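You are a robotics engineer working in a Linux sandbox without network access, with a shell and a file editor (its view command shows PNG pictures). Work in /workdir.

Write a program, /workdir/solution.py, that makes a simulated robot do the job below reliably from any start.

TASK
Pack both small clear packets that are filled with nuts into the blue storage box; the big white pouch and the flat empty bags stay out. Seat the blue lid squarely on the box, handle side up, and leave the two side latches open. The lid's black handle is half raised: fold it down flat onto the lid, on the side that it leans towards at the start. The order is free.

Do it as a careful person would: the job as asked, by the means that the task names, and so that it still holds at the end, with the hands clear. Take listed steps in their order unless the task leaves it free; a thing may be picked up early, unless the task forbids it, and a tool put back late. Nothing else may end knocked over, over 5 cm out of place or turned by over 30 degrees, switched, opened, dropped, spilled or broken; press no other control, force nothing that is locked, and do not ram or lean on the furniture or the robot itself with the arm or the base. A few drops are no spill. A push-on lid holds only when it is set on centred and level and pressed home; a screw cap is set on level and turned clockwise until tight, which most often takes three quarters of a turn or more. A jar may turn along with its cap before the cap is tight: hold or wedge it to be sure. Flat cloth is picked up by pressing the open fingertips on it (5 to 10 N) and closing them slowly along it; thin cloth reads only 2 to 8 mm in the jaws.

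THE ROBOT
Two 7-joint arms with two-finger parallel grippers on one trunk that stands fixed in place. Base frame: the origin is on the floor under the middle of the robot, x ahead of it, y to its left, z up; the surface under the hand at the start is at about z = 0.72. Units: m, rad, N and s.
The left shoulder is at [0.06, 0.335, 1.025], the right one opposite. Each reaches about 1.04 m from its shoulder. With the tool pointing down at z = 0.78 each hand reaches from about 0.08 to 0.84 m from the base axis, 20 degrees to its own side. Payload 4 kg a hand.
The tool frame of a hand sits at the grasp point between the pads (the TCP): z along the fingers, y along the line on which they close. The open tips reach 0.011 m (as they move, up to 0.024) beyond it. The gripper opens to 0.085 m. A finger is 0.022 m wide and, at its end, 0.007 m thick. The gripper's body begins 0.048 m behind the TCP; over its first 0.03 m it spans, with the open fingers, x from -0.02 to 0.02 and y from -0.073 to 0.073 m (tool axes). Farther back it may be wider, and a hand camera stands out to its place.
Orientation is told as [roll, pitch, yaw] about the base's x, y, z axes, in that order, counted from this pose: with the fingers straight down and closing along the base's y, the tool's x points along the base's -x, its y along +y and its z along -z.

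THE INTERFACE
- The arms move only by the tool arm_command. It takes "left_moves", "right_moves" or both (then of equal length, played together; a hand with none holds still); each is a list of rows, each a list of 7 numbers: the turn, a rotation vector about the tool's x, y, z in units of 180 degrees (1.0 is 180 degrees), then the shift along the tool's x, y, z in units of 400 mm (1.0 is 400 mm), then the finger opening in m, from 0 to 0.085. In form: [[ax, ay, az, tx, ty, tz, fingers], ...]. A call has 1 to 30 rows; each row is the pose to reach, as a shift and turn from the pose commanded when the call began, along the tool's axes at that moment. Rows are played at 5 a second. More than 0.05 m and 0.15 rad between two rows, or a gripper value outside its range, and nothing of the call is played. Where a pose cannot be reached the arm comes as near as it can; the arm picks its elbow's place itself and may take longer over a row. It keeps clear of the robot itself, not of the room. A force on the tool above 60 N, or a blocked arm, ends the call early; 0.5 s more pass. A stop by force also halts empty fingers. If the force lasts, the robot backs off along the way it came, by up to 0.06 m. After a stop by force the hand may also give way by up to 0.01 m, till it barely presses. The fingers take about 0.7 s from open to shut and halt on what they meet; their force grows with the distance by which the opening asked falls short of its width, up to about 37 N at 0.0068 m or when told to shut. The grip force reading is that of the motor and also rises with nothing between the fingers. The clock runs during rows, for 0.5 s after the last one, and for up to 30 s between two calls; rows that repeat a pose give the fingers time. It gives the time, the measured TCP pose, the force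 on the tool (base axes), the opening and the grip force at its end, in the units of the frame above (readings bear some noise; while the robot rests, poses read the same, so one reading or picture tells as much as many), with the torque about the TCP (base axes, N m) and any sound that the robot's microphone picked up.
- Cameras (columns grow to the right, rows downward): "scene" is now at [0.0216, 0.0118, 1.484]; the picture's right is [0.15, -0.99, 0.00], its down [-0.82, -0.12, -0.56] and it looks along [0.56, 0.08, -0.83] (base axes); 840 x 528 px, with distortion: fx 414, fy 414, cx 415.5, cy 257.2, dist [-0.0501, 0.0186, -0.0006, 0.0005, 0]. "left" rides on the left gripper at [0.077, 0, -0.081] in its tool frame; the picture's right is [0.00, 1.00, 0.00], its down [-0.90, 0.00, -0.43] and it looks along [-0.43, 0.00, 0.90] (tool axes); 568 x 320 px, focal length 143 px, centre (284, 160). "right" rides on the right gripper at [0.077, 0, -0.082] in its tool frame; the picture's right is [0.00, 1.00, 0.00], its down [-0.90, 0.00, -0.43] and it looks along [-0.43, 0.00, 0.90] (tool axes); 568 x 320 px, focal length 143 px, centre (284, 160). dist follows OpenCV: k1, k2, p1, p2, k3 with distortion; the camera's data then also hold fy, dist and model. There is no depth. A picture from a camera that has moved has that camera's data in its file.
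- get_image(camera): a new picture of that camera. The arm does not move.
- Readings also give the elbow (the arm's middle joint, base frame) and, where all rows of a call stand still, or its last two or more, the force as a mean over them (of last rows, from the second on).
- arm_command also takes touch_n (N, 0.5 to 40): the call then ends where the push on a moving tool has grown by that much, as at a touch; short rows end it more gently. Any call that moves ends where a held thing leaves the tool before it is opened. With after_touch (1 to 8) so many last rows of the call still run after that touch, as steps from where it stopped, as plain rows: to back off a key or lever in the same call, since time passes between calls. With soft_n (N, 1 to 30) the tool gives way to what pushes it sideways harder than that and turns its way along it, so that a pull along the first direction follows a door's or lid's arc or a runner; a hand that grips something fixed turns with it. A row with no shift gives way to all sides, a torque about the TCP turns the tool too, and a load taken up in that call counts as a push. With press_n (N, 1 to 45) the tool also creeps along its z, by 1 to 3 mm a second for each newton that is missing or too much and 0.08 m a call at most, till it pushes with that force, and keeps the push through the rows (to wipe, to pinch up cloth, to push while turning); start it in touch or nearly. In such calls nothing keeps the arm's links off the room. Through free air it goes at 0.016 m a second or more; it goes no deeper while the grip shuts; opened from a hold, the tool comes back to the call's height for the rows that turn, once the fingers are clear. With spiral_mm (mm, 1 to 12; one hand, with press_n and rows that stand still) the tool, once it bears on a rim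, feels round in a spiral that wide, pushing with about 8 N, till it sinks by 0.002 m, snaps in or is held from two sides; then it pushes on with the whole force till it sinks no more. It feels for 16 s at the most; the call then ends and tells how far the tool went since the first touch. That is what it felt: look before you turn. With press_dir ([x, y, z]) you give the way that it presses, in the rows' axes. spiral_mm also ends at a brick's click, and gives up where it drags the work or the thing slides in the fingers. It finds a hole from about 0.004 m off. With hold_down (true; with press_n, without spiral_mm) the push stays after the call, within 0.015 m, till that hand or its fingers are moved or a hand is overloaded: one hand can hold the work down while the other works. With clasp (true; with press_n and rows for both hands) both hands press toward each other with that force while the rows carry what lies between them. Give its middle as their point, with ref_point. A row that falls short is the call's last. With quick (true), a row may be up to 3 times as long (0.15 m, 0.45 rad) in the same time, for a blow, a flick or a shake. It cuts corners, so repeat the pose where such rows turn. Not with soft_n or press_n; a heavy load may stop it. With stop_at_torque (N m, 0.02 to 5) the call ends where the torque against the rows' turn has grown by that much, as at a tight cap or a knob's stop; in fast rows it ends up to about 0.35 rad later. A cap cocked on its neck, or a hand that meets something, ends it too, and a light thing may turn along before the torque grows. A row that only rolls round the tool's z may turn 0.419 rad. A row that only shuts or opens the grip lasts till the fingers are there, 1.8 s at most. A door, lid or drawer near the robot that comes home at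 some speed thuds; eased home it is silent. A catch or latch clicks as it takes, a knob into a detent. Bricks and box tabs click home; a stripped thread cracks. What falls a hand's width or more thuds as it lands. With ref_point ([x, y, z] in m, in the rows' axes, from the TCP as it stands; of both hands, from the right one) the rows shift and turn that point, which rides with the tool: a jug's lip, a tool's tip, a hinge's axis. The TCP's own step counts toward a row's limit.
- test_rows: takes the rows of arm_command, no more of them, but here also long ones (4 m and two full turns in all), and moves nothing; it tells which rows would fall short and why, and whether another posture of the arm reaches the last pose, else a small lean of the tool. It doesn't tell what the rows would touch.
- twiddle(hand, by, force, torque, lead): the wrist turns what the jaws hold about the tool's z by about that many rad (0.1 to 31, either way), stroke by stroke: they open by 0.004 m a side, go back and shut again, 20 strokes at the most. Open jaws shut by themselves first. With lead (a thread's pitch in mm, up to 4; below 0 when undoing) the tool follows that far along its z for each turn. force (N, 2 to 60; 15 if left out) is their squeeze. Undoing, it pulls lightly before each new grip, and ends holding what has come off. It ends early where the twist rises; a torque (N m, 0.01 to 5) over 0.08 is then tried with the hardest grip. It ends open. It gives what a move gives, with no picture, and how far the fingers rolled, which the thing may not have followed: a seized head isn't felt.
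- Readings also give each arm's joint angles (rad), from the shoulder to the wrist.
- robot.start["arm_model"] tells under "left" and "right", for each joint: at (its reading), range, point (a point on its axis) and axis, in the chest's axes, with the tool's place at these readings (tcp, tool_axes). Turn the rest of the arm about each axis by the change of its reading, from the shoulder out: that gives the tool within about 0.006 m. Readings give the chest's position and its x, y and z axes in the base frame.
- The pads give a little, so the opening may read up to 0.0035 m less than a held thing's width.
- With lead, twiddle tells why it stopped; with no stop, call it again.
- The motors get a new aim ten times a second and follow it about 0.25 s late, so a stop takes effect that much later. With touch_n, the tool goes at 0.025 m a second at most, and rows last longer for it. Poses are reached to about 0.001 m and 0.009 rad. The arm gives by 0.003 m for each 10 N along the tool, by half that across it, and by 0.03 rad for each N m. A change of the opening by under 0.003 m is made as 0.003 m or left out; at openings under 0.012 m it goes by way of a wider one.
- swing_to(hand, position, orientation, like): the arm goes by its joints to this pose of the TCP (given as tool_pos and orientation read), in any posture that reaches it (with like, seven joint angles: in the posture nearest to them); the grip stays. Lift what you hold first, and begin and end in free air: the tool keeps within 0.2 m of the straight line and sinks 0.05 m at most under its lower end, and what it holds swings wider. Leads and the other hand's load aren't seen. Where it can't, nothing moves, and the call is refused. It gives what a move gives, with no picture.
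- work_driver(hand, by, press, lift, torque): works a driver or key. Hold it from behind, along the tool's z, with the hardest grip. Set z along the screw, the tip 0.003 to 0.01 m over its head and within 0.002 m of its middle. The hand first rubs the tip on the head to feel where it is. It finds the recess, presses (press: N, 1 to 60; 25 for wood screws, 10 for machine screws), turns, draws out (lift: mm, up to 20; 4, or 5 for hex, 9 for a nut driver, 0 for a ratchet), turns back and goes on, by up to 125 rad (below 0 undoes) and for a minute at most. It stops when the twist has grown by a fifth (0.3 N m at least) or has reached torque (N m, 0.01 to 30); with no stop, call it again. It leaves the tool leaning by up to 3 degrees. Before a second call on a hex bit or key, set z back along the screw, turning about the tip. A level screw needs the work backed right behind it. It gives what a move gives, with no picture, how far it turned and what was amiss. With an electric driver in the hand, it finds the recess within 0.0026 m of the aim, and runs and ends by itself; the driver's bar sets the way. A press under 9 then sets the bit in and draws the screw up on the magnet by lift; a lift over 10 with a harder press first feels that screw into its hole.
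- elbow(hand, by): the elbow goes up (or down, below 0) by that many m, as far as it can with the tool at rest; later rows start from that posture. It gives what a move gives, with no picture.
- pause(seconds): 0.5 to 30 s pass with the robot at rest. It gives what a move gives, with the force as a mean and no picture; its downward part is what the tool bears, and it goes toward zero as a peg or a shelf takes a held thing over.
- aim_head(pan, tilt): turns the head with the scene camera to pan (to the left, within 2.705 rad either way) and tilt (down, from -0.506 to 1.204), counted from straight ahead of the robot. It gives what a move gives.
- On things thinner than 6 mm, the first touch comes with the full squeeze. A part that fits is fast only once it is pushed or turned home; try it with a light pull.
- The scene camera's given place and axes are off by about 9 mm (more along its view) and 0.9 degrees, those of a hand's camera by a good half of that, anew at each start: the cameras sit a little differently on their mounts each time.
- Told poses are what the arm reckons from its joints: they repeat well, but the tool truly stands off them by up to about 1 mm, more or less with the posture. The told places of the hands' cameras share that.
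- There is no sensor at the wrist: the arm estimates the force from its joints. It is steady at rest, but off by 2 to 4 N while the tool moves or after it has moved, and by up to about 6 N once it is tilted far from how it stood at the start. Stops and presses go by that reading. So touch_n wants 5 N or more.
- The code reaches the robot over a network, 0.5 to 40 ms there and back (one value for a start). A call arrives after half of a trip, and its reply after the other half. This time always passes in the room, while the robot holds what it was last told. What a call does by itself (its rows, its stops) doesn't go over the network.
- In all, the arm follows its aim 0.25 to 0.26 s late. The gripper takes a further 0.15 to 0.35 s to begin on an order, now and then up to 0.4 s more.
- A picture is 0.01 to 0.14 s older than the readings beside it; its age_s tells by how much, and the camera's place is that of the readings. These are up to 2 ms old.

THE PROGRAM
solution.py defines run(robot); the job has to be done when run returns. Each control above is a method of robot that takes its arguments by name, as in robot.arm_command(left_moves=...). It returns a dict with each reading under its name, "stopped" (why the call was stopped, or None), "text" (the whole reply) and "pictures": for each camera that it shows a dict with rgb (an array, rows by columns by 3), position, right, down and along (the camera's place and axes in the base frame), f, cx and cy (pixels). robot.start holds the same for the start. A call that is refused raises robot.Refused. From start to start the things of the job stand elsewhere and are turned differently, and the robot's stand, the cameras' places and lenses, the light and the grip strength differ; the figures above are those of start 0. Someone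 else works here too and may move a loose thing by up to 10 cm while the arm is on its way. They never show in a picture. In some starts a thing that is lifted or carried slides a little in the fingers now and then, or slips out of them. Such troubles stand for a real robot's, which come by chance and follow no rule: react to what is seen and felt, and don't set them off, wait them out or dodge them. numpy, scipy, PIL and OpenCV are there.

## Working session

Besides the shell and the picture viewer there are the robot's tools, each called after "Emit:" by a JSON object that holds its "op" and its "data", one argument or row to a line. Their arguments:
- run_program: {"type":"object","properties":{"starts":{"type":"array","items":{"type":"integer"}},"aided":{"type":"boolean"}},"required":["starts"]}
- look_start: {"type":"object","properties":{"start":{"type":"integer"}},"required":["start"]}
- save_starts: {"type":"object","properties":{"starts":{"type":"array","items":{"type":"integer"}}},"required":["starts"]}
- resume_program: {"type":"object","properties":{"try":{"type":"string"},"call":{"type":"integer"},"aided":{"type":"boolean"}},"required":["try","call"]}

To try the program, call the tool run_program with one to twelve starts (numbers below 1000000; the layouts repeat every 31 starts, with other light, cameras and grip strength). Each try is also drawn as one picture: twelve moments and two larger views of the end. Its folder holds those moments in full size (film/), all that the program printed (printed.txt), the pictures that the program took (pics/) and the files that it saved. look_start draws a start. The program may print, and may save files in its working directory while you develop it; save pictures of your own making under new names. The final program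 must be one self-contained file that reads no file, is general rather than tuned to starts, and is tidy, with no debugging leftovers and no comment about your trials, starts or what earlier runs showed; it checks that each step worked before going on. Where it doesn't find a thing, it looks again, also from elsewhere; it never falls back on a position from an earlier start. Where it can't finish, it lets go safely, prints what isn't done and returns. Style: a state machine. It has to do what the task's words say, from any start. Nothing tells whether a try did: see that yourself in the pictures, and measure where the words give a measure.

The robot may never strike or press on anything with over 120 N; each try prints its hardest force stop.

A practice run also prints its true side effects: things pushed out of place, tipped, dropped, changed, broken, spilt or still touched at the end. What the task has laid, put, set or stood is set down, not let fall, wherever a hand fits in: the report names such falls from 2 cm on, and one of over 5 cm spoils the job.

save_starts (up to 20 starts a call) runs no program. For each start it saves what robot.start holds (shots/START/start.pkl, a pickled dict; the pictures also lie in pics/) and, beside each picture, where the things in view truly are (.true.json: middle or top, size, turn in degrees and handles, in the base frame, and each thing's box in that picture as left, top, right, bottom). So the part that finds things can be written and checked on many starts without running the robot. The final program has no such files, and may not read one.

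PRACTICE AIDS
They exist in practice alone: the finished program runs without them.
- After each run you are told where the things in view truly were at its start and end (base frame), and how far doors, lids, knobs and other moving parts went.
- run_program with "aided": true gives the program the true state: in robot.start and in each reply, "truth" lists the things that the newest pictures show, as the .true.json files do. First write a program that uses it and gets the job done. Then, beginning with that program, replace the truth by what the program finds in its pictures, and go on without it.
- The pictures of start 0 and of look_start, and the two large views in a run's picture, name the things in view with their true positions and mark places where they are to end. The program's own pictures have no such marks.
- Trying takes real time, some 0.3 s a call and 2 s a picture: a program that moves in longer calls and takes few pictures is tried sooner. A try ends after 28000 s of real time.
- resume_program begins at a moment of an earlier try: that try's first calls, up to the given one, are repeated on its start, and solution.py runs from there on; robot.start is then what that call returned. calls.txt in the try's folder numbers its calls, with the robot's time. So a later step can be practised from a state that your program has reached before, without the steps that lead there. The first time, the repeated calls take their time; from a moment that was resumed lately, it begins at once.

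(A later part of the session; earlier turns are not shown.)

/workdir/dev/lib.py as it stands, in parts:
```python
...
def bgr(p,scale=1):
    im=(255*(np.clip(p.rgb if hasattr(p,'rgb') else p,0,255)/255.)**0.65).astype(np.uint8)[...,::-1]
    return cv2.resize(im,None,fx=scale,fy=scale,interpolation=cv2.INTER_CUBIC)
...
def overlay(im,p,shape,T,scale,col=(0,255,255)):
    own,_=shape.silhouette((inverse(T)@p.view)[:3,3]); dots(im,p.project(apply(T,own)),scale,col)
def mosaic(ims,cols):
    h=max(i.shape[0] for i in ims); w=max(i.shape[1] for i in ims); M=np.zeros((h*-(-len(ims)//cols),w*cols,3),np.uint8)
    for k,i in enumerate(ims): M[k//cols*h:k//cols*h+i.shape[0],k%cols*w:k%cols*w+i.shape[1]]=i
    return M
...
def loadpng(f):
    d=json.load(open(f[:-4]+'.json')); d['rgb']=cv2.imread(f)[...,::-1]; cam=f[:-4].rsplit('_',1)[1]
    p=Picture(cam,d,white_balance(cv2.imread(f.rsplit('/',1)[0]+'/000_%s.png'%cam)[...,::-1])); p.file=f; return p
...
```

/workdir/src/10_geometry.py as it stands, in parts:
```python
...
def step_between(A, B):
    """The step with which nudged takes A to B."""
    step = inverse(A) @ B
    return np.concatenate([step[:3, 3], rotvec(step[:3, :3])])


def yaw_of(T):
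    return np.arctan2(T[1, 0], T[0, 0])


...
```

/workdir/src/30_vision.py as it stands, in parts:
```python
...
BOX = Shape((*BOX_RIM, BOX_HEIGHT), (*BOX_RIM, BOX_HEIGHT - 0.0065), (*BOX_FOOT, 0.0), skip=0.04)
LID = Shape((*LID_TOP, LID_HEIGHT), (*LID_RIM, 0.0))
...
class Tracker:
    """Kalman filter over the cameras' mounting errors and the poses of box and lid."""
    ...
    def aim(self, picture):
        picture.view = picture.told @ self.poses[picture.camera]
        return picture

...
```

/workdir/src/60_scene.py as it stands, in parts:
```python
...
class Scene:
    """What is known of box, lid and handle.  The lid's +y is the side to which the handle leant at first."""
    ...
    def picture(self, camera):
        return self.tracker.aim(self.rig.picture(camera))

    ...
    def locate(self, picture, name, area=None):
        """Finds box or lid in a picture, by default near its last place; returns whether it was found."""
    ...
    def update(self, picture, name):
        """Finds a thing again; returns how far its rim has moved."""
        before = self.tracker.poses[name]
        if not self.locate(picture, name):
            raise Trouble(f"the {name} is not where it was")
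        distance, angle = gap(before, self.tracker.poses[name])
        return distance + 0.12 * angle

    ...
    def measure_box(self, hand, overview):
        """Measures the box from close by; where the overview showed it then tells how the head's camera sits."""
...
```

```bash
cd /workdir && head -32 runs/042_start88/log.txt | cut -c1-200; echo; head -14 runs/041_start72/log.txt | cut -c1-200;  grep -m3 -A3 PICK_LID runs/041_start72/log.txt | cut -c1-200; cat runs/042_start88/printed.txt | tail -5
```

```text
#1 t=1 SURVEY handle 55/None []
   #4 scene lid sup 0.71 (0.944 -0.251 0.7194 y-24.4 t1.6) 
   #4 scene box sup 0.87 (0.905 0.068 0.7203 y-85.0 t0.0) 
   #4 find_packets [('(0.482 0.026 0.7400 y37.5 t0.0)', 0.97), ('(0.702 0.078 0.7400 y0.0 t0.0)', 0.73), ('(0.862 0.426 0.7400 y157.5 t0.0)', 0.35)]
#4 t=12 MEASURE_BOX handle 55/None []
   #6 left box sup 0.86 (0.852 0.083 0.7200 y-85.1 t0.0) 
   #8 left box sup 0.91 (0.855 0.079 0.7201 y-85.3 t0.0) 
#8 t=25 SURVEY handle 55/None []
   #10 scene lid sup 1.00 (0.883 -0.265 0.7438 y-115.3 t1.9) 
   #10 scene box sup 0.87 (0.895 0.069 0.7204 y-85.0 t0.0) 
   #10 find_packets [('(0.478 0.026 0.7400 y37.5 t0.0)', 0.97), ('(0.694 0.080 0.7400 y0.0 t0.0)', 0.75), ('(0.854 0.426 0.7400 y157.5 t0.0)', 0.35)]
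#10 t=30 MEASURE_BOX handle 55/None []
   #12 left box sup 0.82 (0.854 0.079 0.7200 y-85.2 t0.0) 
   #14 left box sup 0.93 (0.854 0.079 0.7200 y-85.3 t0.0) 
#14 t=43 SURVEY handle 55/None []
   #16 scene lid sup 1.00 (0.882 -0.263 0.7375 y-115.3 t1.7) 
   #16 scene box sup 0.90 (0.855 0.079 0.7204 y-85.2 t0.0) 
   #16 find_packets [('(0.446 0.034 0.7400 y37.5 t0.0)', 0.98), ('(0.660 0.088 0.7400 y0.0 t0.0)', 0.81), ('(0.814 0.436 0.7400 y150.0 t0.0)', 0.35)]
#16 t=48 PICK_PACKET handle 55/None []
   #16 find_tub ('(0.650 0.086 0.7200 y92.0 t0.0)', 0.58)
   #18 find_packets [('(0.654 0.090 0.7450 y0.0 t0.0)', 0.85)]
   #21 left (0.634 0.084 0.7639 y179.8 t0.3) F=[ 0.2 -0.1  1.2] w=0.0764 g=0.0 stop=
   #22 find_packets [('(0.646 0.090 0.7450 y0.0 t0.0)', 0.67)]
   #23 left (0.635 0.084 0.7382 y-179.9 t0.1) F=[-0.4 -1.   2.3] w=0.0764 g=0.1 stop=in row 7 (left hand): TOUCH; the commanded pose now lies on the row's line, as far along as the tool got
   #25 left (0.633 0.084 0.7503 y-179.8 t0.4) F=[-0.7 -0.7 -0.4] w=0.0048 g=13.8 stop=
   #26 left (0.633 0.084 0.7906 y-179.8 t0.4) F=[ 0.6 -1.4 -1.4] w=0.0044 g=14.3 stop=
   #27 left (0.633 0.084 0.9500 y-179.8 t0.4) F=[ 0.1 -1.5  0.3] w=0.0044 g=13.7 stop=
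   release fall 0.008 (0.876 0.092 0.7669 y-17.9 t25.0) held [-0.02   0.006  0.017]
#27 t=78 PACK_PACKET handle 55/None []
   #28 left (0.796 0.106 0.9464 y-33.0 t17.7) F=[-0.3  0.3  0.3] w=0.0044 g=13.5 stop=
   #29 left box sup 0.87 (0.855 0.079 0.7203 y-85.3 t0.0) 
   #30 left (0.861 0.097 0.9200 y-17.9 t25.0) F=[-0.8  0.3  1.2] w=0.0044 g=14.3 stop=

#1 t=1 SURVEY handle 55/None []
   #4 scene lid sup 1.00 (0.987 -0.152 0.7631 y-163.3 t1.1) 
   #4 scene box sup 0.87 (0.830 0.123 0.7205 y91.2 t0.0) 
   #4 find_packets [('(0.382 0.138 0.7400 y52.5 t0.0)', 0.97), ('(0.684 0.124 0.7400 y0.0 t0.0)', 0.77), ('(0.840 0.476 0.7400 y150.0 t0.0)', 0.31)]
#4 t=11 MEASURE_BOX handle 55/None []
   #6 left box sup 0.93 (0.801 0.140 0.7203 y90.4 t0.0) 
   #8 left box sup 0.88 (0.802 0.138 0.7203 y90.4 t0.0) 
#8 t=24 SURVEY handle 55/None []
   #10 scene lid sup 0.98 (0.976 -0.156 0.7606 y-163.2 t0.8) 
   #10 scene box sup 0.87 (0.802 0.138 0.7209 y90.5 t0.0) 
   #10 find_packets [('(0.358 0.148 0.7400 y52.5 t0.0)', 0.97), ('(0.658 0.138 0.7400 y0.0 t0.0)', 0.8), ('(0.810 0.490 0.7400 y150.0 t0.0)', 0.32)]
#10 t=28 PICK_PACKET handle 55/None []
   #10 find_tub ('(0.648 0.136 0.7200 y92.0 t0.0)', 0.73)
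   #11 JOINTS left [ 0.68  0.73  0.37  1.83  0.36  0.06 -0.82] elbow [0.28 0.16 1.34] (0.650 0.138 0.8320 y-0.2 t35.1) []
#61 t=147 PICK_LID handle 55/None []
   #61 find_tub ('(0.648 0.136 0.7200 y92.0 t0.0)', 0.73)
   plan right cost 0.88 grip (0.952 -0.159 0.8068 y17.4 t39.9) to (0.410 -0.040 0.7200 y90.7 t0.0)
   #63 right lid sup 1.00 (0.979 -0.142 0.7200 y-163.8 t0.5) 
--
#83 t=195 PICK_LID handle 54/None []
   plan left cost 0.33 grip (0.383 -0.045 0.7800 y-90.3 t14.6) to (0.801 0.138 0.8337 y90.4 t0.0)
   #85 left lid sup 0.97 (0.413 -0.043 0.7221 y90.9 t0.2) 
   #87 left lid sup 1.00 (0.413 -0.043 0.7221 y90.9 t0.1) 
PICK_LID: the left hand did not arrive: stopped in row 8 (left hand): the held thing left the tool; the commanded pose is now the measured one
calls 139 cpu 28
```

```bash
cd /workdir && cat > dev/t_calib2.py <<'E'
exec(open('/workdir/dev/lib.py').read())
ims=[]
for d in ('runs/042_start90','runs/042_start88','runs/041_start72'):
    pics=sorted(glob.glob(d+'/pics/*.png')); pics=[p for p in pics if not p.split('/')[-1].startswith('000')][:4]
    P=[loadpng(p) for p in pics]
    s=Scene(None); o=s.tracker.aim(P[0])
    _f=Tracker.fit
    def f(self,picture,name,shape,guess=None,spread=None,reach=0.012):
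        r=_f(self,picture,name,shape,guess,spread,reach)
        if r.support>0.3: print('  ',picture.camera,name,'free' if spread is not None else 'still','%.2f'%r.support,r.place[:3,3],'%.1f'%np.degrees(yaw_of(r.place)),'mount',r.mount[12:18])
        return r
    Tracker.fit=f
    print(d); s.locate(o,'lid',s.TABLE); s.locate(o,'box',s.TABLE)
    def insp(hand,name):
        for p in P[1:3]: s.update(s.tracker.aim(p),'box')
    s.inspect=insp; s.measure_box(None,o); print('second',step_between(np.eye(4),s.tracker.poses['scene']))
    o=s.tracker.aim(P[3]); s.locate(o,'lid',s.TABLE); s.locate(o,'box',s.TABLE); print(step_between(np.eye(4),s.tracker.poses['scene']))
    Tracker.fit=_f
    for p in (P[0],P[3]):
        s.tracker.aim(p); im=bgr(p,2); overlay(im,p,BOX,s.box,2); overlay(im,p,LID,s.lid,2); ims.append(im[200:700,400:1300])
cv2.imwrite('/tmp/calib.png',mosaic(ims,2))
E
python dev/t_calib2.py
```

```text
runs/042_start90
   scene lid free 1.00 [ 0.8068 -0.1826  0.7201] -74.0 mount [ 0.0001  0.0003  0.0008 -0.0006 -0.0016  0.0016]
   scene lid free 0.44 [1.0853 0.1358 0.7199] 75.6 mount [-0.0001 -0.0005 -0.0023  0.0032 -0.0025  0.0012]
   scene lid free 0.39 [1.0202 0.1486 0.7199] 76.4 mount [-0.0001 -0.0001 -0.0017  0.001  -0.0017  0.0004]
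   scene lid free 0.61 [ 0.862  -0.1639  0.7191] 14.5 mount [-0.0003 -0.0027 -0.0161  0.0327 -0.002   0.0015]
   scene lid free 1.00 [ 0.807  -0.1831  0.7201] 106.0 mount [-0.      0.0002  0.0007 -0.0006 -0.0011  0.0009]
   scene box free 1.00 [0.9102 0.1273 0.72  ] -13.8 mount [ 0.0001  0.0006  0.0009  0.0035 -0.0011  0.0012]
   scene box free 0.99 [0.9111 0.1269 0.72  ] -13.8 mount [ 0.0002  0.0004  0.0013  0.004  -0.0008  0.0011]
   scene box free 0.35 [0.9228 0.1397 0.72  ] 76.6 mount [ 0.0001 -0.      0.0004 -0.0009  0.0009 -0.0003]
   left box free 0.94 [0.8769 0.118  0.72  ] -13.4 mount [0. 0. 0. 0. 0. 0.]
   left box still 0.95 [0.8797 0.1194 0.72  ] -13.5 mount [0. 0. 0. 0. 0. 0.]
   left box free 0.95 [0.8806 0.1191 0.7203] -13.5 mount [0. 0. 0. 0. 0. 0.]
   scene box still 0.83 [0.8798 0.1195 0.7201] -13.5 mount [ 0.0017  0.0043 -0.0045 -0.0091  0.0032 -0.0059]
second [ 0.0017  0.0043 -0.0045 -0.0091  0.0032 -0.0059]
   scene lid still 1.00 [ 0.7929 -0.1878  0.7198] 106.0 mount [-0.0002 -0.      0.0017  0.0011 -0.0001  0.    ]
   scene lid free 1.00 [ 0.7907 -0.1884  0.72  ] 106.1 mount [ 0.0003  0.0007 -0.0007  0.0006 -0.0003  0.0003]
   scene box still 0.84 [0.8798 0.1196 0.7202] -13.6 mount [ 0.0006  0.0014 -0.0022  0.0005 -0.0002 -0.0006]
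   scene box free 0.94 [0.8838 0.1196 0.7201] -14.0 mount [ 0.0004  0.0014 -0.0025  0.0011 -0.0002  0.0005]
[ 0.0019  0.0058 -0.0053 -0.0069  0.003  -0.0053]
runs/042_start88
   scene lid free 1.00 [ 0.8727 -0.2523  0.7201] 64.7 mount [ 0.0001  0.0001  0.0015 -0.0042  0.0003 -0.0002]
   scene lid free 0.73 [ 0.9245 -0.2989  0.7194] -25.3 mount [-0.0006 -0.0014 -0.0111  0.0256  0.0081 -0.0083]
   scene lid free 0.71 [ 0.9444 -0.2514  0.7194] -24.4 mount [-0.0004 -0.0013 -0.0115  0.0234  0.0103 -0.0091]
   scene lid free 0.40 [1.0076 0.1276 0.72  ] 4.2 mount [-0.0001 -0.      0.0003 -0.0001 -0.0007  0.0002]
   scene box free 0.87 [0.9046 0.0679 0.7203] -85.0 mount [ 0.      0.0023  0.0134 -0.0084  0.0039 -0.0039]
   scene box free 0.35 [0.9505 0.0497 0.7199] 3.7 mount [ 0.0001 -0.0006 -0.0062  0.0048 -0.0025  0.0028]
   scene box free 0.87 [0.9041 0.0701 0.7203] -85.0 mount [-0.0004  0.0024  0.0132 -0.0085  0.0023 -0.0045]
   scene box free 0.31 [0.9497 0.1094 0.7198] 4.7 mount [ 0.0002 -0.001  -0.0087  0.0076 -0.0041  0.0048]
   left box free 0.86 [0.8523 0.0829 0.72  ] -85.1 mount [0. 0. 0. 0. 0. 0.]
   left box free 0.40 [0.8578 0.0182 0.72  ] -85.1 mount [0. 0. 0. 0. 0. 0.]
   left box free 0.35 [0.859  0.0056 0.72  ] -85.1 mount [0. 0. 0. 0. 0. 0.]
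   left box still 0.91 [0.8545 0.0792 0.7201] -85.3 mount [0. 0. 0. 0. 0. 0.]
   left box free 0.91 [0.8512 0.0771 0.7202] -85.3 mount [0. 0. 0. 0. 0. 0.]
   scene box still 0.91 [0.8546 0.0792 0.7201] -85.3 mount [ 0.0005  0.0044 -0.0068 -0.0121  0.0003 -0.0061]
second [ 0.0005  0.0044 -0.0068 -0.0121  0.0003 -0.0061]
   scene lid free 0.47 [ 0.8774 -0.241   0.721 ] -24.5 mount [-0.0001 -0.0004  0.0003 -0.0002  0.0004 -0.0013]
   scene lid free 1.00 [ 0.8569 -0.2514  0.7199] -115.0 mount [ 0.0001 -0.     -0.0005 -0.0001 -0.0001  0.0002]
   scene lid free 0.48 [ 0.8645 -0.2759  0.7201] -25.1 mount [ 0.0001  0.0002  0.0003  0.0001 -0.0002  0.0005]
   scene lid free 0.49 [ 0.8806 -0.2405  0.7195] -24.7 mount [-0.0007  0.0009 -0.0035  0.0007  0.0013 -0.0018]
   scene box still 0.90 [0.8546 0.0793 0.7201] -85.4 mount [ 0.0004  0.001  -0.0017  0.0005 -0.0001 -0.0009]
   scene box free 0.90 [0.8557 0.0796 0.72  ] -85.6 mount [ 0.0002  0.0009 -0.0015  0.0007 -0.0002  0.0003]
[ 0.001   0.0052 -0.009  -0.0117  0.0001 -0.0067]
runs/041_start72
   scene lid free 1.00 [ 0.9975 -0.153   0.7204] 16.8 mount [ 0.0001  0.0014  0.0076 -0.0127 -0.0016  0.0012]
   scene lid free 0.38 [0.9719 0.1929 0.72  ] 0.8 mount [-0.0001 -0.0001 -0.0005  0.002  -0.0016  0.0011]
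   scene lid free 0.36 [0.9685 0.1138 0.72  ] 0.2 mount [ 0.0001 -0.0001  0.      0.0005  0.0003  0.0003]
   scene lid free 0.53 [0.8427 0.1316 0.8259] 90.5 mount [ 0.      0.0001 -0.0012 -0.0001 -0.     -0.    ]
   scene lid free 0.98 [ 0.9752 -0.15    0.7633] 16.7 mount [-0.0005  0.0005 -0.0097  0.0001 -0.0005 -0.0001]
   scene lid free 0.55 [0.807  0.112  0.8209] 0.3 mount [ 0.0001 -0.0002 -0.0008  0.0004  0.0001  0.0002]
   scene lid free 1.00 [ 0.9872 -0.1522  0.7631] -163.3 mount [-0.0001 -0.0013 -0.0065  0.0049  0.0005 -0.0005]
   scene box free 0.87 [0.83   0.1234 0.7205] 91.2 mount [-0.0002  0.0022  0.0119 -0.0072  0.005  -0.0054]
   scene box free 0.87 [0.8303 0.1255 0.7205] 91.2 mount [-0.0007  0.0021  0.0119 -0.007   0.0035 -0.0057]
   scene box free 0.33 [0.8612 0.1066 0.72  ] 0.3 mount [ 0.      0.0003 -0.0001 -0.0006  0.0007 -0.0007]
   scene box free 0.33 [0.8611 0.1061 0.72  ] 0.1 mount [ 0.0002  0.0003 -0.0001 -0.0006  0.0013 -0.0003]
   left box free 0.93 [0.8009 0.1401 0.7203] 90.4 mount [0. 0. 0. 0. 0. 0.]
   left box free 0.48 [0.8013 0.0976 0.7203] 90.4 mount [0. 0. 0. 0. 0. 0.]
   left box free 0.44 [0.8016 0.093  0.7203] 90.3 mount [0. 0. 0. 0. 0. 0.]
   left box free 0.36 [0.8018 0.0621 0.7203] 90.2 mount [0. 0. 0. 0. 0. 0.]
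   left box still 0.88 [0.8016 0.1383 0.7203] 90.4 mount [0. 0. 0. 0. 0. 0.]
   left box free 0.88 [0.8003 0.1371 0.7202] 90.4 mount [0. 0. 0. 0. 0. 0.]
   scene box still 0.93 [0.8016 0.1383 0.7204] 90.4 mount [-0.0028  0.0047  0.0052 -0.0175 -0.0083 -0.0015]
second [-0.0028  0.0047  0.0052 -0.0175 -0.0083 -0.0015]
   scene lid still 0.98 [ 0.9469 -0.1376  0.7584] -162.7 mount [-0.0016  0.0032 -0.0103  0.0041  0.004  -0.0063]
   scene lid free 1.00 [ 0.9791 -0.1398  0.7248] -162.9 mount [-0.0001  0.0001 -0.001   0.0001  0.0003 -0.0002]
   scene box still 0.92 [0.8016 0.1382 0.7212] 90.6 mount [-0.0007  0.0004  0.0035  0.     -0.0002  0.0009]
   scene box free 0.89 [0.8028 0.1371 0.7213] 91.2 mount [-0.0005  0.0001  0.0035  0.0003  0.0002 -0.0005]
[-0.0049  0.008  -0.0017 -0.0133 -0.0046 -0.0069]
```

View /tmp/calib.png

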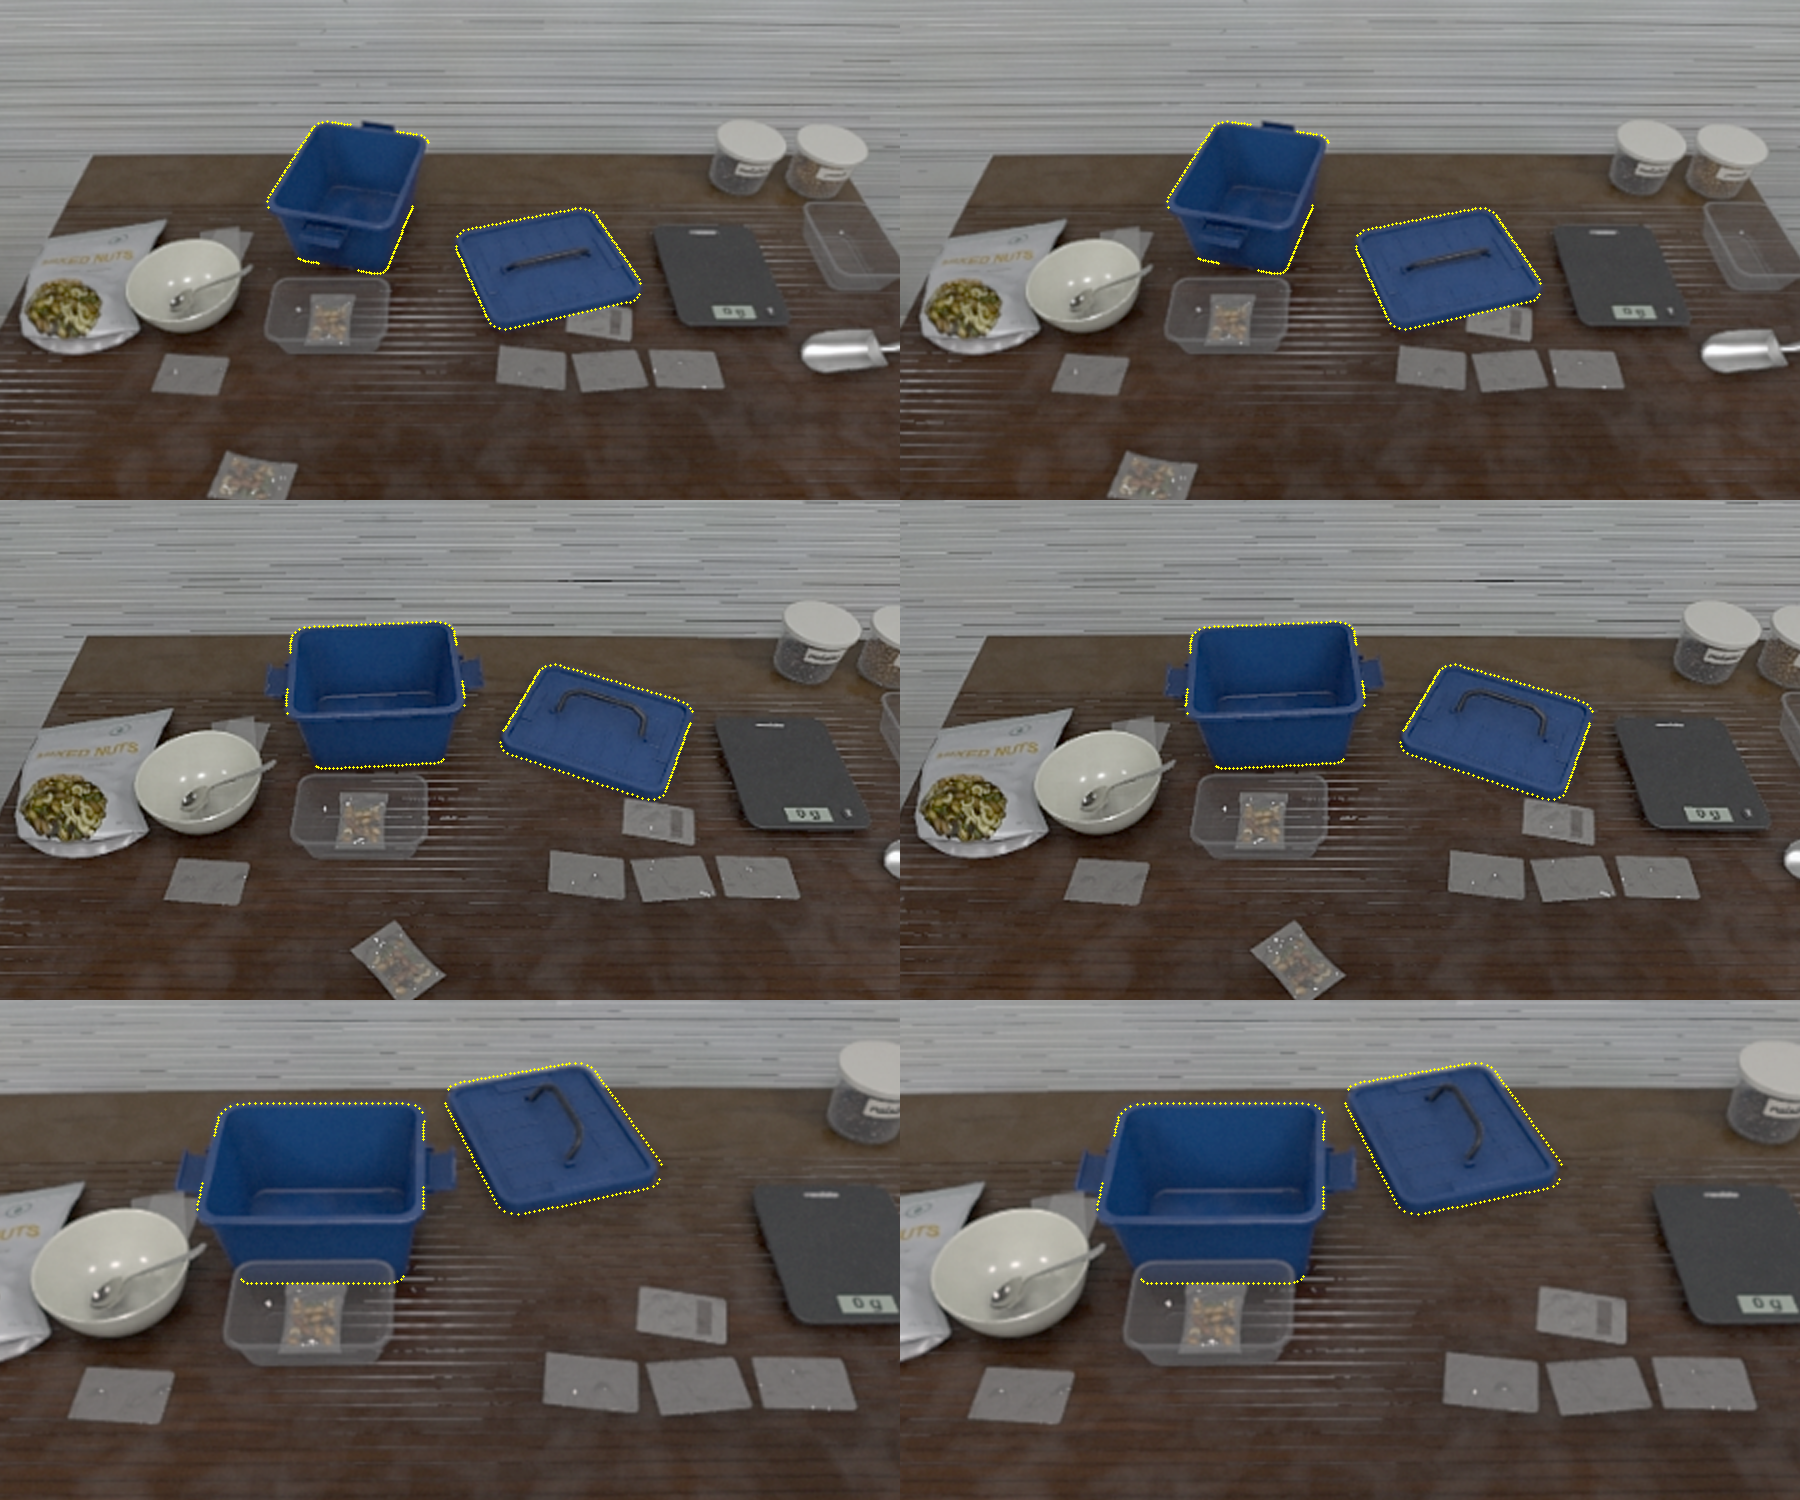

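```bash
cd /workdir && cat src/35_handle.py src/50_planning.py src/40_packets.py
```

```text
HANDLE_RADIUS = 0.037      # from the hinge, which runs along the lid's x, to the bar
BAR_RADIUS = 0.0055


def handle_point(angle, x=0.0, radius=HANDLE_RADIUS):
    """A point of the handle in the lid's frame; at angle 0 the handle lies flat towards +y."""
    return np.stack(np.broadcast_arrays(x, radius * np.cos(angle), LID_HEIGHT + radius * np.sin(angle)), -1)


def handle_angle(pictures, lid):
    """The angle at which the handle best covers a grey line on the blue lid, and how clear that line is."""
    x = np.linspace(-0.062, 0.062, 41)
    angles = np.radians(np.arange(-8.0, 189.0))
    line = apply(lid, handle_point(angles[:, None], x, np.interp(np.abs(x), [0.047, 0.066], [HANDLE_RADIUS, 0.014])))
    score = np.zeros(len(angles))
    for picture in pictures:
        across = unit(np.cross(np.gradient(line, axis=1), line - picture.view[:3, 3]))

        def tint(*offsets):
            rgb = np.mean([picture.colours(picture.project(line + offset * across)) for offset in offsets], axis=0)
            return np.maximum(rgb[..., 2] - rgb[..., 0], 0) / (rgb[..., 2] + rgb[..., 0] + 24)

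        flanks = np.minimum(tint(-0.011, -0.008), tint(0.008, 0.011))
        ridge = np.maximum(flanks - tint(-0.004, -0.002, 0.0, 0.002, 0.004), 0)
        score += ridge.mean(1) / (np.median(flanks) + 0.05) / len(pictures)
    best = np.argmax(ndimage.gaussian_filter1d(score, 2.0))
    return angles[best], score[best]


# ---------------------------------------------------------------- planning

WIDE = 0.085               # openings of the fingers
PACKET_OPENING = 0.076
PACKET_RELEASE = 0.055
HANDLE_OPENING = 0.03
HANDLE_CAGE = 0.015
MIN_SLACK = 0.012          # how far from full stretch an arm stays
MIN_ROLL_ROOM = 0.3        # how far from its stop a wrist stays
MIN_SPAN = 0.27            # how far from its shoulder
MIN_WRIST_X = 0.11         # and how far ahead of the trunk
APPROACH = 0.06            # length of the straight way to a grip
ARM_GIVE = 0.0003          # m for each newton
BOX_FLOOR = 0.005
BOX_LATCHES = (0.168, 0.036, 0.005)
SEAT_HEIGHT = 0.113        # of the seated lid's foot above the box's foot

Grip = namedtuple("Grip", "cost hand held target")    # held: the thing's pose in the tool's frame


def tip_reach(opening):
    """How far the fingertips stand out beyond the TCP."""
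    return np.interp(opening, [0.0, 0.03, 0.05, 0.085], [0.024, 0.023, 0.0195, 0.011])


def block_edges(low, high, step=0.018):
    axes = [np.linspace(a, b, int((b - a) / step) + 2) for a, b in zip(low, high)]
    points = np.array(list(itertools.product(*axes)))
    return points[np.sum((points == low) | (points == high), axis=1) >= 2]


def hand_points(opening):
    """Points on the edges of blocks that hold the hand, in the tool's frame."""
    blocks = [(-0.018, 0.018, opening / 2 + 0.03, -0.045, -0.02),                    # the fingers' links
              (-0.02, 0.02, 0.065 + 1.6 * opening ** 2, -0.095, -0.045),             # knuckles
              (-0.042, 0.042, 0.033, -0.14, -0.088),                                 # body
              (-0.058, -0.03, 0.025, -0.125, -0.081),                                # camera clamp
              (0.06, 0.105, 0.022, -0.125, -0.073),                                  # camera
              (-0.046, 0.075, 0.045, -0.22, -0.135)]                                 # wrist
    fingers = block_edges((-0.011, -opening / 2 - 0.009, -0.02), (0.011, opening / 2 + 0.009, tip_reach(opening)), 0.008)
    return np.vstack([fingers] + [block_edges((x0, -y, z0), (x1, y, z1)) for x0, x1, y, z0, z1 in blocks])


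def wall_clearance(place, points, rim, height, lip, taper, ears=None):
    """The least distance of a set of points from an open container's walls and the ears at its rim."""
    x, y, z = np.moveaxis(apply(inverse(place), points), -1, 0)
    narrowing = lip + taper * np.clip(1 - z / height, 0, 1)
    inside = -outline_distance(x, y, rim[0] - narrowing, rim[1] - narrowing, 0.016)
    outside = np.minimum(outline_distance(x, y, *rim), outline_distance(x, y, *(ears or rim)))
    aside, above = np.maximum(inside, outside), z - height
    return np.where(above > 0, np.hypot(above, np.maximum(aside, 0)), aside).min(-1)


def box_clearance(box, points):
    return wall_clearance(box, points, BOX_RIM, BOX_HEIGHT, 0.01, 0.0155, BOX_LATCHES)


def tub_clearance(tub, points):
    return np.inf if tub is None else wall_clearance(tub, points, TUB_RIM, TUB_HEIGHT, 0.005, 0.009)


def level_shifts(half, step):
    shifts = plane_grid((0, 0), half, step).reshape(-1, 2)
    return np.column_stack([shifts, np.zeros(len(shifts))])


def within_limits(hand, T):
    """Whether the arm can come to the pose along the tool, neither stretched out nor folded up."""
    wrist = hand.wrist(T) - APPROACH * T[:3, 2]
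    cramped = wrist[0] < MIN_WRIST_X or np.linalg.norm(wrist - hand.shoulder) < MIN_SPAN
    return not cramped and hand.slack(T) > MIN_SLACK and hand.roll_room(T) > MIN_ROLL_ROOM


def least_tilt(hand, make_pose, slack=MIN_SLACK):
    """The first pose make_pose(tilt) that the hand reaches."""
    for tilt in np.radians(np.arange(0, 66, 2.5)):
        if hand.slack(make_pose(tilt)) > slack:
            return make_pose(tilt)
    raise Trouble(f"a place is out of the {hand.side} hand's reach")


def plan_packet_grip(hand, packet, box, tub, offset):
    """The tool's pose that pinches a packet, offset from its middle towards the camera; across it where there is room."""
    body = hand_points(PACKET_OPENING) + [0.0, 0.0, tip_reach(0.0) - tip_reach(PACKET_OPENING)]
    shifts = level_shifts((0.018, 0.018), 0.006)
    options = []
    for askew, tilt in itertools.product(np.radians(np.arange(0, 360, 15)), np.radians(np.arange(-15, 41, 5))):
        azimuth = yaw_of(packet) + askew
        axes = leaning(azimuth, tilt)
        aside = offset * np.cos(wrap(askew, np.pi)) ** 2 * heading(azimuth)
        T = pose(np.append(packet[:2, 3] + aside, TABLE_Z + 0.011 * abs(np.sin(tilt))) - tip_reach(0.0) * axes[:, 2], axes)
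        if within_limits(hand, T):
            awkward = abs(tilt) + 0.3 * (tilt < 0) + 0.2 * abs(hand.roll(T) - np.pi)
            options.append((awkward + 1.5 * abs(wrap(askew, np.pi)), T))
    best_cost, best = np.inf, None
    for cost, T in sorted(options, key=lambda option: option[0]):
        if cost < best_cost:
            points = apply(T, body) + shifts[:, None]
            tight = np.maximum(0.014 - box_clearance(box, points), 0) + np.maximum(0.008 - tub_clearance(tub, points), 0)
            costs = cost + 40 * np.linalg.norm(shifts, axis=1) + 150 * tight
            if costs.min() < best_cost:
                best_cost, best = costs.min(), shifted(T, shifts[np.argmin(costs)])
    if best is None:
        raise Trouble("a packet is out of reach")
    return best


def plan_release(hand, box, held, floor):
    """Brings a held packet as close as can be to the height floor in the box; gives the height left and the tool's pose."""
    body = hand_points(PACKET_RELEASE)
    packet = apply(held, block_edges(-PACKET_HALF, PACKET_HALF, 0.04))
    spots = level_shifts((0.07, 0.04), 0.01) @ box[:3, :3].T
    best_cost, best = np.inf, (np.inf, None)
    for tilt, swing in itertools.product(np.radians(np.arange(0, 61, 5)), np.radians(np.arange(-75, 76, 15))):
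        axes = leaning(hand.bearing(box[:3, 3]) + swing, tilt)
        for fall in np.arange(0, 0.07, 0.004):
            cost = fall + 0.015 * tilt + 0.002 * abs(swing)
            if cost > best_cost:
                break
            T = pose(np.append(box[:2, 3], floor + PACKET_HALF[2] + fall) - axes @ held[:3, 3], axes)
            if min(apply(T, body)[:, 2].min() + 0.002, apply(T, packet)[:, 2].min() + 0.012) < floor:
                continue
            shifts = spots[hand.slack(T, spots) > MIN_SLACK]
            shifts = shifts[box_clearance(box, apply(T, packet) + shifts[:, None]) > 0.003]
            if len(shifts):
                clearance = box_clearance(box, apply(T, body) + shifts[:, None])
                costs = cost + 0.6 * np.maximum(0.015 - clearance, 0) + 0.03 * np.linalg.norm(shifts, axis=1)
                costs[clearance < 0.005] = np.inf
                if costs.min() < best_cost:
                    best_cost, best = costs.min(), (fall, shifted(T, shifts[np.argmin(costs)]))
    return best


@functools.lru_cache(maxsize=4)
def handle_grips(angle):
    """Poses of the tool in the lid's frame that grip the handle's bar, each with a cost, the cheapest first."""
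    body, grips = hand_points(HANDLE_OPENING), []
    for tilt in np.radians(np.arange(0, 61, 5)):
        for azimuth, flip in itertools.product(np.radians(np.arange(0, 360 if tilt else 1, 10)), (-1, 1)):
            z = np.append(np.sin(tilt) * heading(azimuth), -np.cos(tilt))
            y = flip * unit(np.cross([1.0, 0.0, 0.0], z))
            axes = np.column_stack([np.cross(y, z), y, z])
            for depth, along in itertools.product((0.006, 0.012), (0.0, -0.015 * np.sign(z[0]))):
                T = pose(handle_point(angle, along) - depth * z, axes)
                camera_height = apply(T, [0.077, 0.0, -0.081])[2]
                if camera_height > 0.09 and apply(T, body)[:, 2].min() > LID_HEIGHT + 0.001:
                    awkward = 0.2 * abs(z[1]) + 40 * (depth - 0.006) + 25 * abs(along)
                    grips.append((tilt + awkward - 2 * (camera_height - 0.13), T))
    return sorted(grips, key=lambda grip: grip[0])


def plan_lid_grip(hands, lid, angle, box, targets):
    """The best way to take the lid by its handle and set it down at one of the targets; its cost is infinite if none is."""
    body, best = hand_points(HANDLE_OPENING), Grip(np.inf, None, None, None)
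    approach = np.vstack([body, body - [0, 0, 0.04]])
    for (cost, grip), hand, target in itertools.product(handle_grips(angle), hands, targets):
        if cost > best.cost:
            break
        start, end = lid @ grip, target @ grip
        slack = hand.slack(end, 0.03 * UP)    # some of it is used up if the lid turns in the fingers
        if slack > MIN_SLACK and within_limits(hand, start) and within_limits(hand, end):
            cost += 0.06 * abs(hand.turn(start, end)) + 4 * max(0.03 - hand.slack(start), 0) + 6 * max(0.05 - slack, 0)
            if cost < best.cost and box_clearance(box, apply(start, approach)) > 0.012:
                best = Grip(cost, hand, inverse(grip), target)
    return best


def seats_on(box):
    return [box @ flat_pose(0, 0, SEAT_HEIGHT, yaw) for yaw in (0, np.pi)]


def way_out(lid, box):
    """The least level shift after which the lid can rise clear of the box's rim and latches."""
    if lid[2, 3] > TABLE_Z + 0.08:
        return np.zeros(3)
    rim = apply(at_height(lid, TABLE_Z + BOX_HEIGHT), LID.rings[-1])
    shifts = level_shifts((0.08, 0.08), 0.01)
    tight = np.maximum(0.015 - box_clearance(box, rim + shifts[:, None]), 0)
    return shifts[np.argmin(np.linalg.norm(shifts, axis=1) + 20 * tight + 0.2 * shifts[:, 0])]


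def fingertips_on(point, azimuth, tilt):
    """The tool's pose at which the shut fingertips bear on a point from above."""
    axes = leaning(azimuth, tilt)
    bearing_point = [-0.011 * min(tilt / 0.5, 1.0) * 0.7, 0.0, tip_reach(0.0)]
    return pose(point - axes @ bearing_point, axes)


PACKET_HALF = np.array([0.0475, 0.0325, 0.01])    # a packet's x runs along its length
TUB_HEIGHT = 0.055
TUB_RIM = (0.0855, 0.0595, 0.018)

Sighting = namedtuple("Sighting", "place score")


def ramp(value, low, high):
    return np.clip((value - low) / (high - low), 0, 1)


def nuts_and_film(colours, cell, dark):
    """Per pixel, 0 to 1: is it a nut behind film, is it bare film.  dark is the table's level."""
    r, g, b = np.moveaxis(cv2.GaussianBlur(colours, (0, 0), 0.0015 / cell), -1, 0)
    pale = ramp(np.minimum(g, b) / dark, 1.5, 2.0)
    yellow = cv2.morphologyEx(np.maximum(g - b, 0), cv2.MORPH_TOPHAT, np.ones((round(0.06 / cell) | 1,) * 2))
    nuts = ramp(yellow / (b + 10), 0.05, 0.12) * ramp((r - g) / (b + 10), 0.02, 0.06)
    vivid = ramp((g - b) / (b + 10), 0.45, 0.6)    # print, not nuts behind milky film
    return pale * nuts * (1 - vivid) - vivid, pale * ramp(np.abs(r - b) / (b + 10), 0.2, 0.12)


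def mean_over(image, inside, outside=None):
    """For each place of the masks on the image: the mean under one, less the mean under the other."""
    kernel = inside / inside.sum() - (0 if outside is None else outside / outside.sum())
    return cv2.filter2D(image, -1, kernel.astype(np.float32))


def sides(local, half, corner):
    """For each side of a rectangle, the distance outward from it; infinite beyond the side's ends."""
    for axis, sign in itertools.product((0, 1), (-1, 1)):
        yield np.where(np.abs(local[..., 1 - axis]) < half[1 - axis] - corner, sign * local[..., axis] - half[axis], np.inf)


def best_places(rate, size, grid, z, allowed, turns):
    """Slides and turns a template over the grid; rate(local) scores it at every point for one turn."""
    cell = grid[1, 0, 0] - grid[0, 0, 0]
    patch = plane_grid((0, 0), (size, size), cell)
    yaws = np.arange(turns) * np.pi / turns
    score = np.array([rate(patch @ rot(yaw * UP)[:2, :2]) * allowed for yaw in yaws])
    best = score.max(0)
    return [Sighting(flat_pose(*grid[i, j], z, yaws[np.argmax(score[:, i, j])]), best[i, j])
            for i, j in peaks(best, 4, round(0.08 / cell))]


def find_packets(picture, z, centre, half, cell=0.002):
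    """Packets near the level z, best first: pale patches of a packet's size with nuts in their middle."""
    grid = plane_grid(centre, np.add(half, 0.08), cell)
    colours, covered = picture.from_above(grid, z)
    if not covered.any():
        return []
    darkest = cv2.medianBlur(colours, 3).min(-1)
    nuts, film = nuts_and_film(colours, cell, np.percentile(darkest[covered], 30) + 3)
    pale = np.log(darkest + 10)

    def rate(local):
        edges = np.mean([np.tanh(mean_over(pale, (out < 0) & (out > -0.012), (out > 0) & (out < 0.007)) / 0.3)
                         for out in sides(local, PACKET_HALF - 0.002, 0.001)], axis=0)
        depth = -outline_distance(local[..., 0], local[..., 1], *PACKET_HALF[:2], 0.0)
        filled = mean_over(nuts, depth > 0.01) - mean_over(np.abs(nuts), (depth < 0.003) & (depth > -0.008))
        margin = mean_over(film, (depth > 0) & (depth < 0.012))
        return edges * np.tanh(np.maximum(filled, 0) / 0.15) * ramp(margin, 0.1, 0.45)

    return best_places(rate, 0.06, grid, z, covered & np.all(np.abs(grid - centre) <= half, axis=-1), 24)


def find_tub(picture, centre, half=0.25, cell=0.002):
    """The clear tub's best place near centre, from the light line of its rim."""
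    grid = plane_grid(centre, (half + 0.11, half + 0.11), cell)
    colours, covered = picture.from_above(grid, TABLE_Z + TUB_HEIGHT)
    pale = cv2.GaussianBlur(np.log(colours.min(-1) + 10), (0, 0), 0.001 / cell)
    line = ramp(cv2.morphologyEx(pale, cv2.MORPH_TOPHAT, cv2.getStructuringElement(cv2.MORPH_ELLIPSE, (7, 7))), 0.03, 0.12)

    def rate(local):
        out = outline_distance(local[..., 0], local[..., 1], *TUB_RIM)
        return mean_over(line, (out < 0) & (out > -0.004), (np.abs(out + 0.002) > 0.004) & (np.abs(out + 0.002) < 0.008))

    return best_places(rate, 0.11, grid, TABLE_Z, covered & np.all(np.abs(grid - centre) <= half, axis=-1), 90)[0]


def nuts_in_box(picture, box, cell=0.003):
    """The area of nuts that shows in the box, as a share of a packet's area."""
    grid = plane_grid((0, 0), BOX_FOOT[:2], cell)
    colours = picture.colours(picture.project(apply(box, np.dstack([grid, np.full(grid.shape[:2], 0.02)]))))
    nuts = nuts_and_film(colours, cell, np.percentile(colours.min(-1), 20) + 3)[0]
    return np.maximum(nuts, 0).sum() * cell ** 2 / (4 * PACKET_HALF[0] * PACKET_HALF[1])


def resting_places(picture, yaw, count=8):
    """Clear places on the table for the lid at this yaw, close to both arms, the best first.
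    The tub hardly shows against the table, so it is sought by its rim."""
    cell, middle, margin = 0.005, np.array([0.41, -0.04]), 0.035
    grid = plane_grid(middle, (0.3, 0.42), cell)
    colours, covered = picture.from_above(grid, TABLE_Z)
    shade = np.log(cv2.medianBlur(colours, 5) + 10)
    bare = covered & (np.abs(shade - np.median(shade[covered], axis=0)).max(-1) < 0.4)
    tub = find_tub(picture, middle + [0.15, 0.05], 0.3).place
    in_tub = outline_distance(*np.moveaxis((grid - tub[:2, 3]) @ tub[:2, :2], -1, 0), *TUB_RIM) < 0
    patch = plane_grid((0, 0), (0.2, 0.2), cell) @ rot(yaw * UP)[:2, :2]
    room = outline_distance(patch[..., 0], patch[..., 1], *LID_RIM) < margin
    score = mean_over(bare.astype(np.float32), room) - 100 * mean_over(in_tub.astype(np.float32), room)
    score -= np.linalg.norm((grid - middle) * [1.0, 0.4], axis=-1)
    places = []
    for _ in range(count):
        spot = grid[np.unravel_index(np.argmax(score), score.shape)]
        places.append(flat_pose(*spot, TABLE_Z, yaw))
        score[np.linalg.norm(grid - spot, axis=-1) < 0.04] = -np.inf
    return places
```

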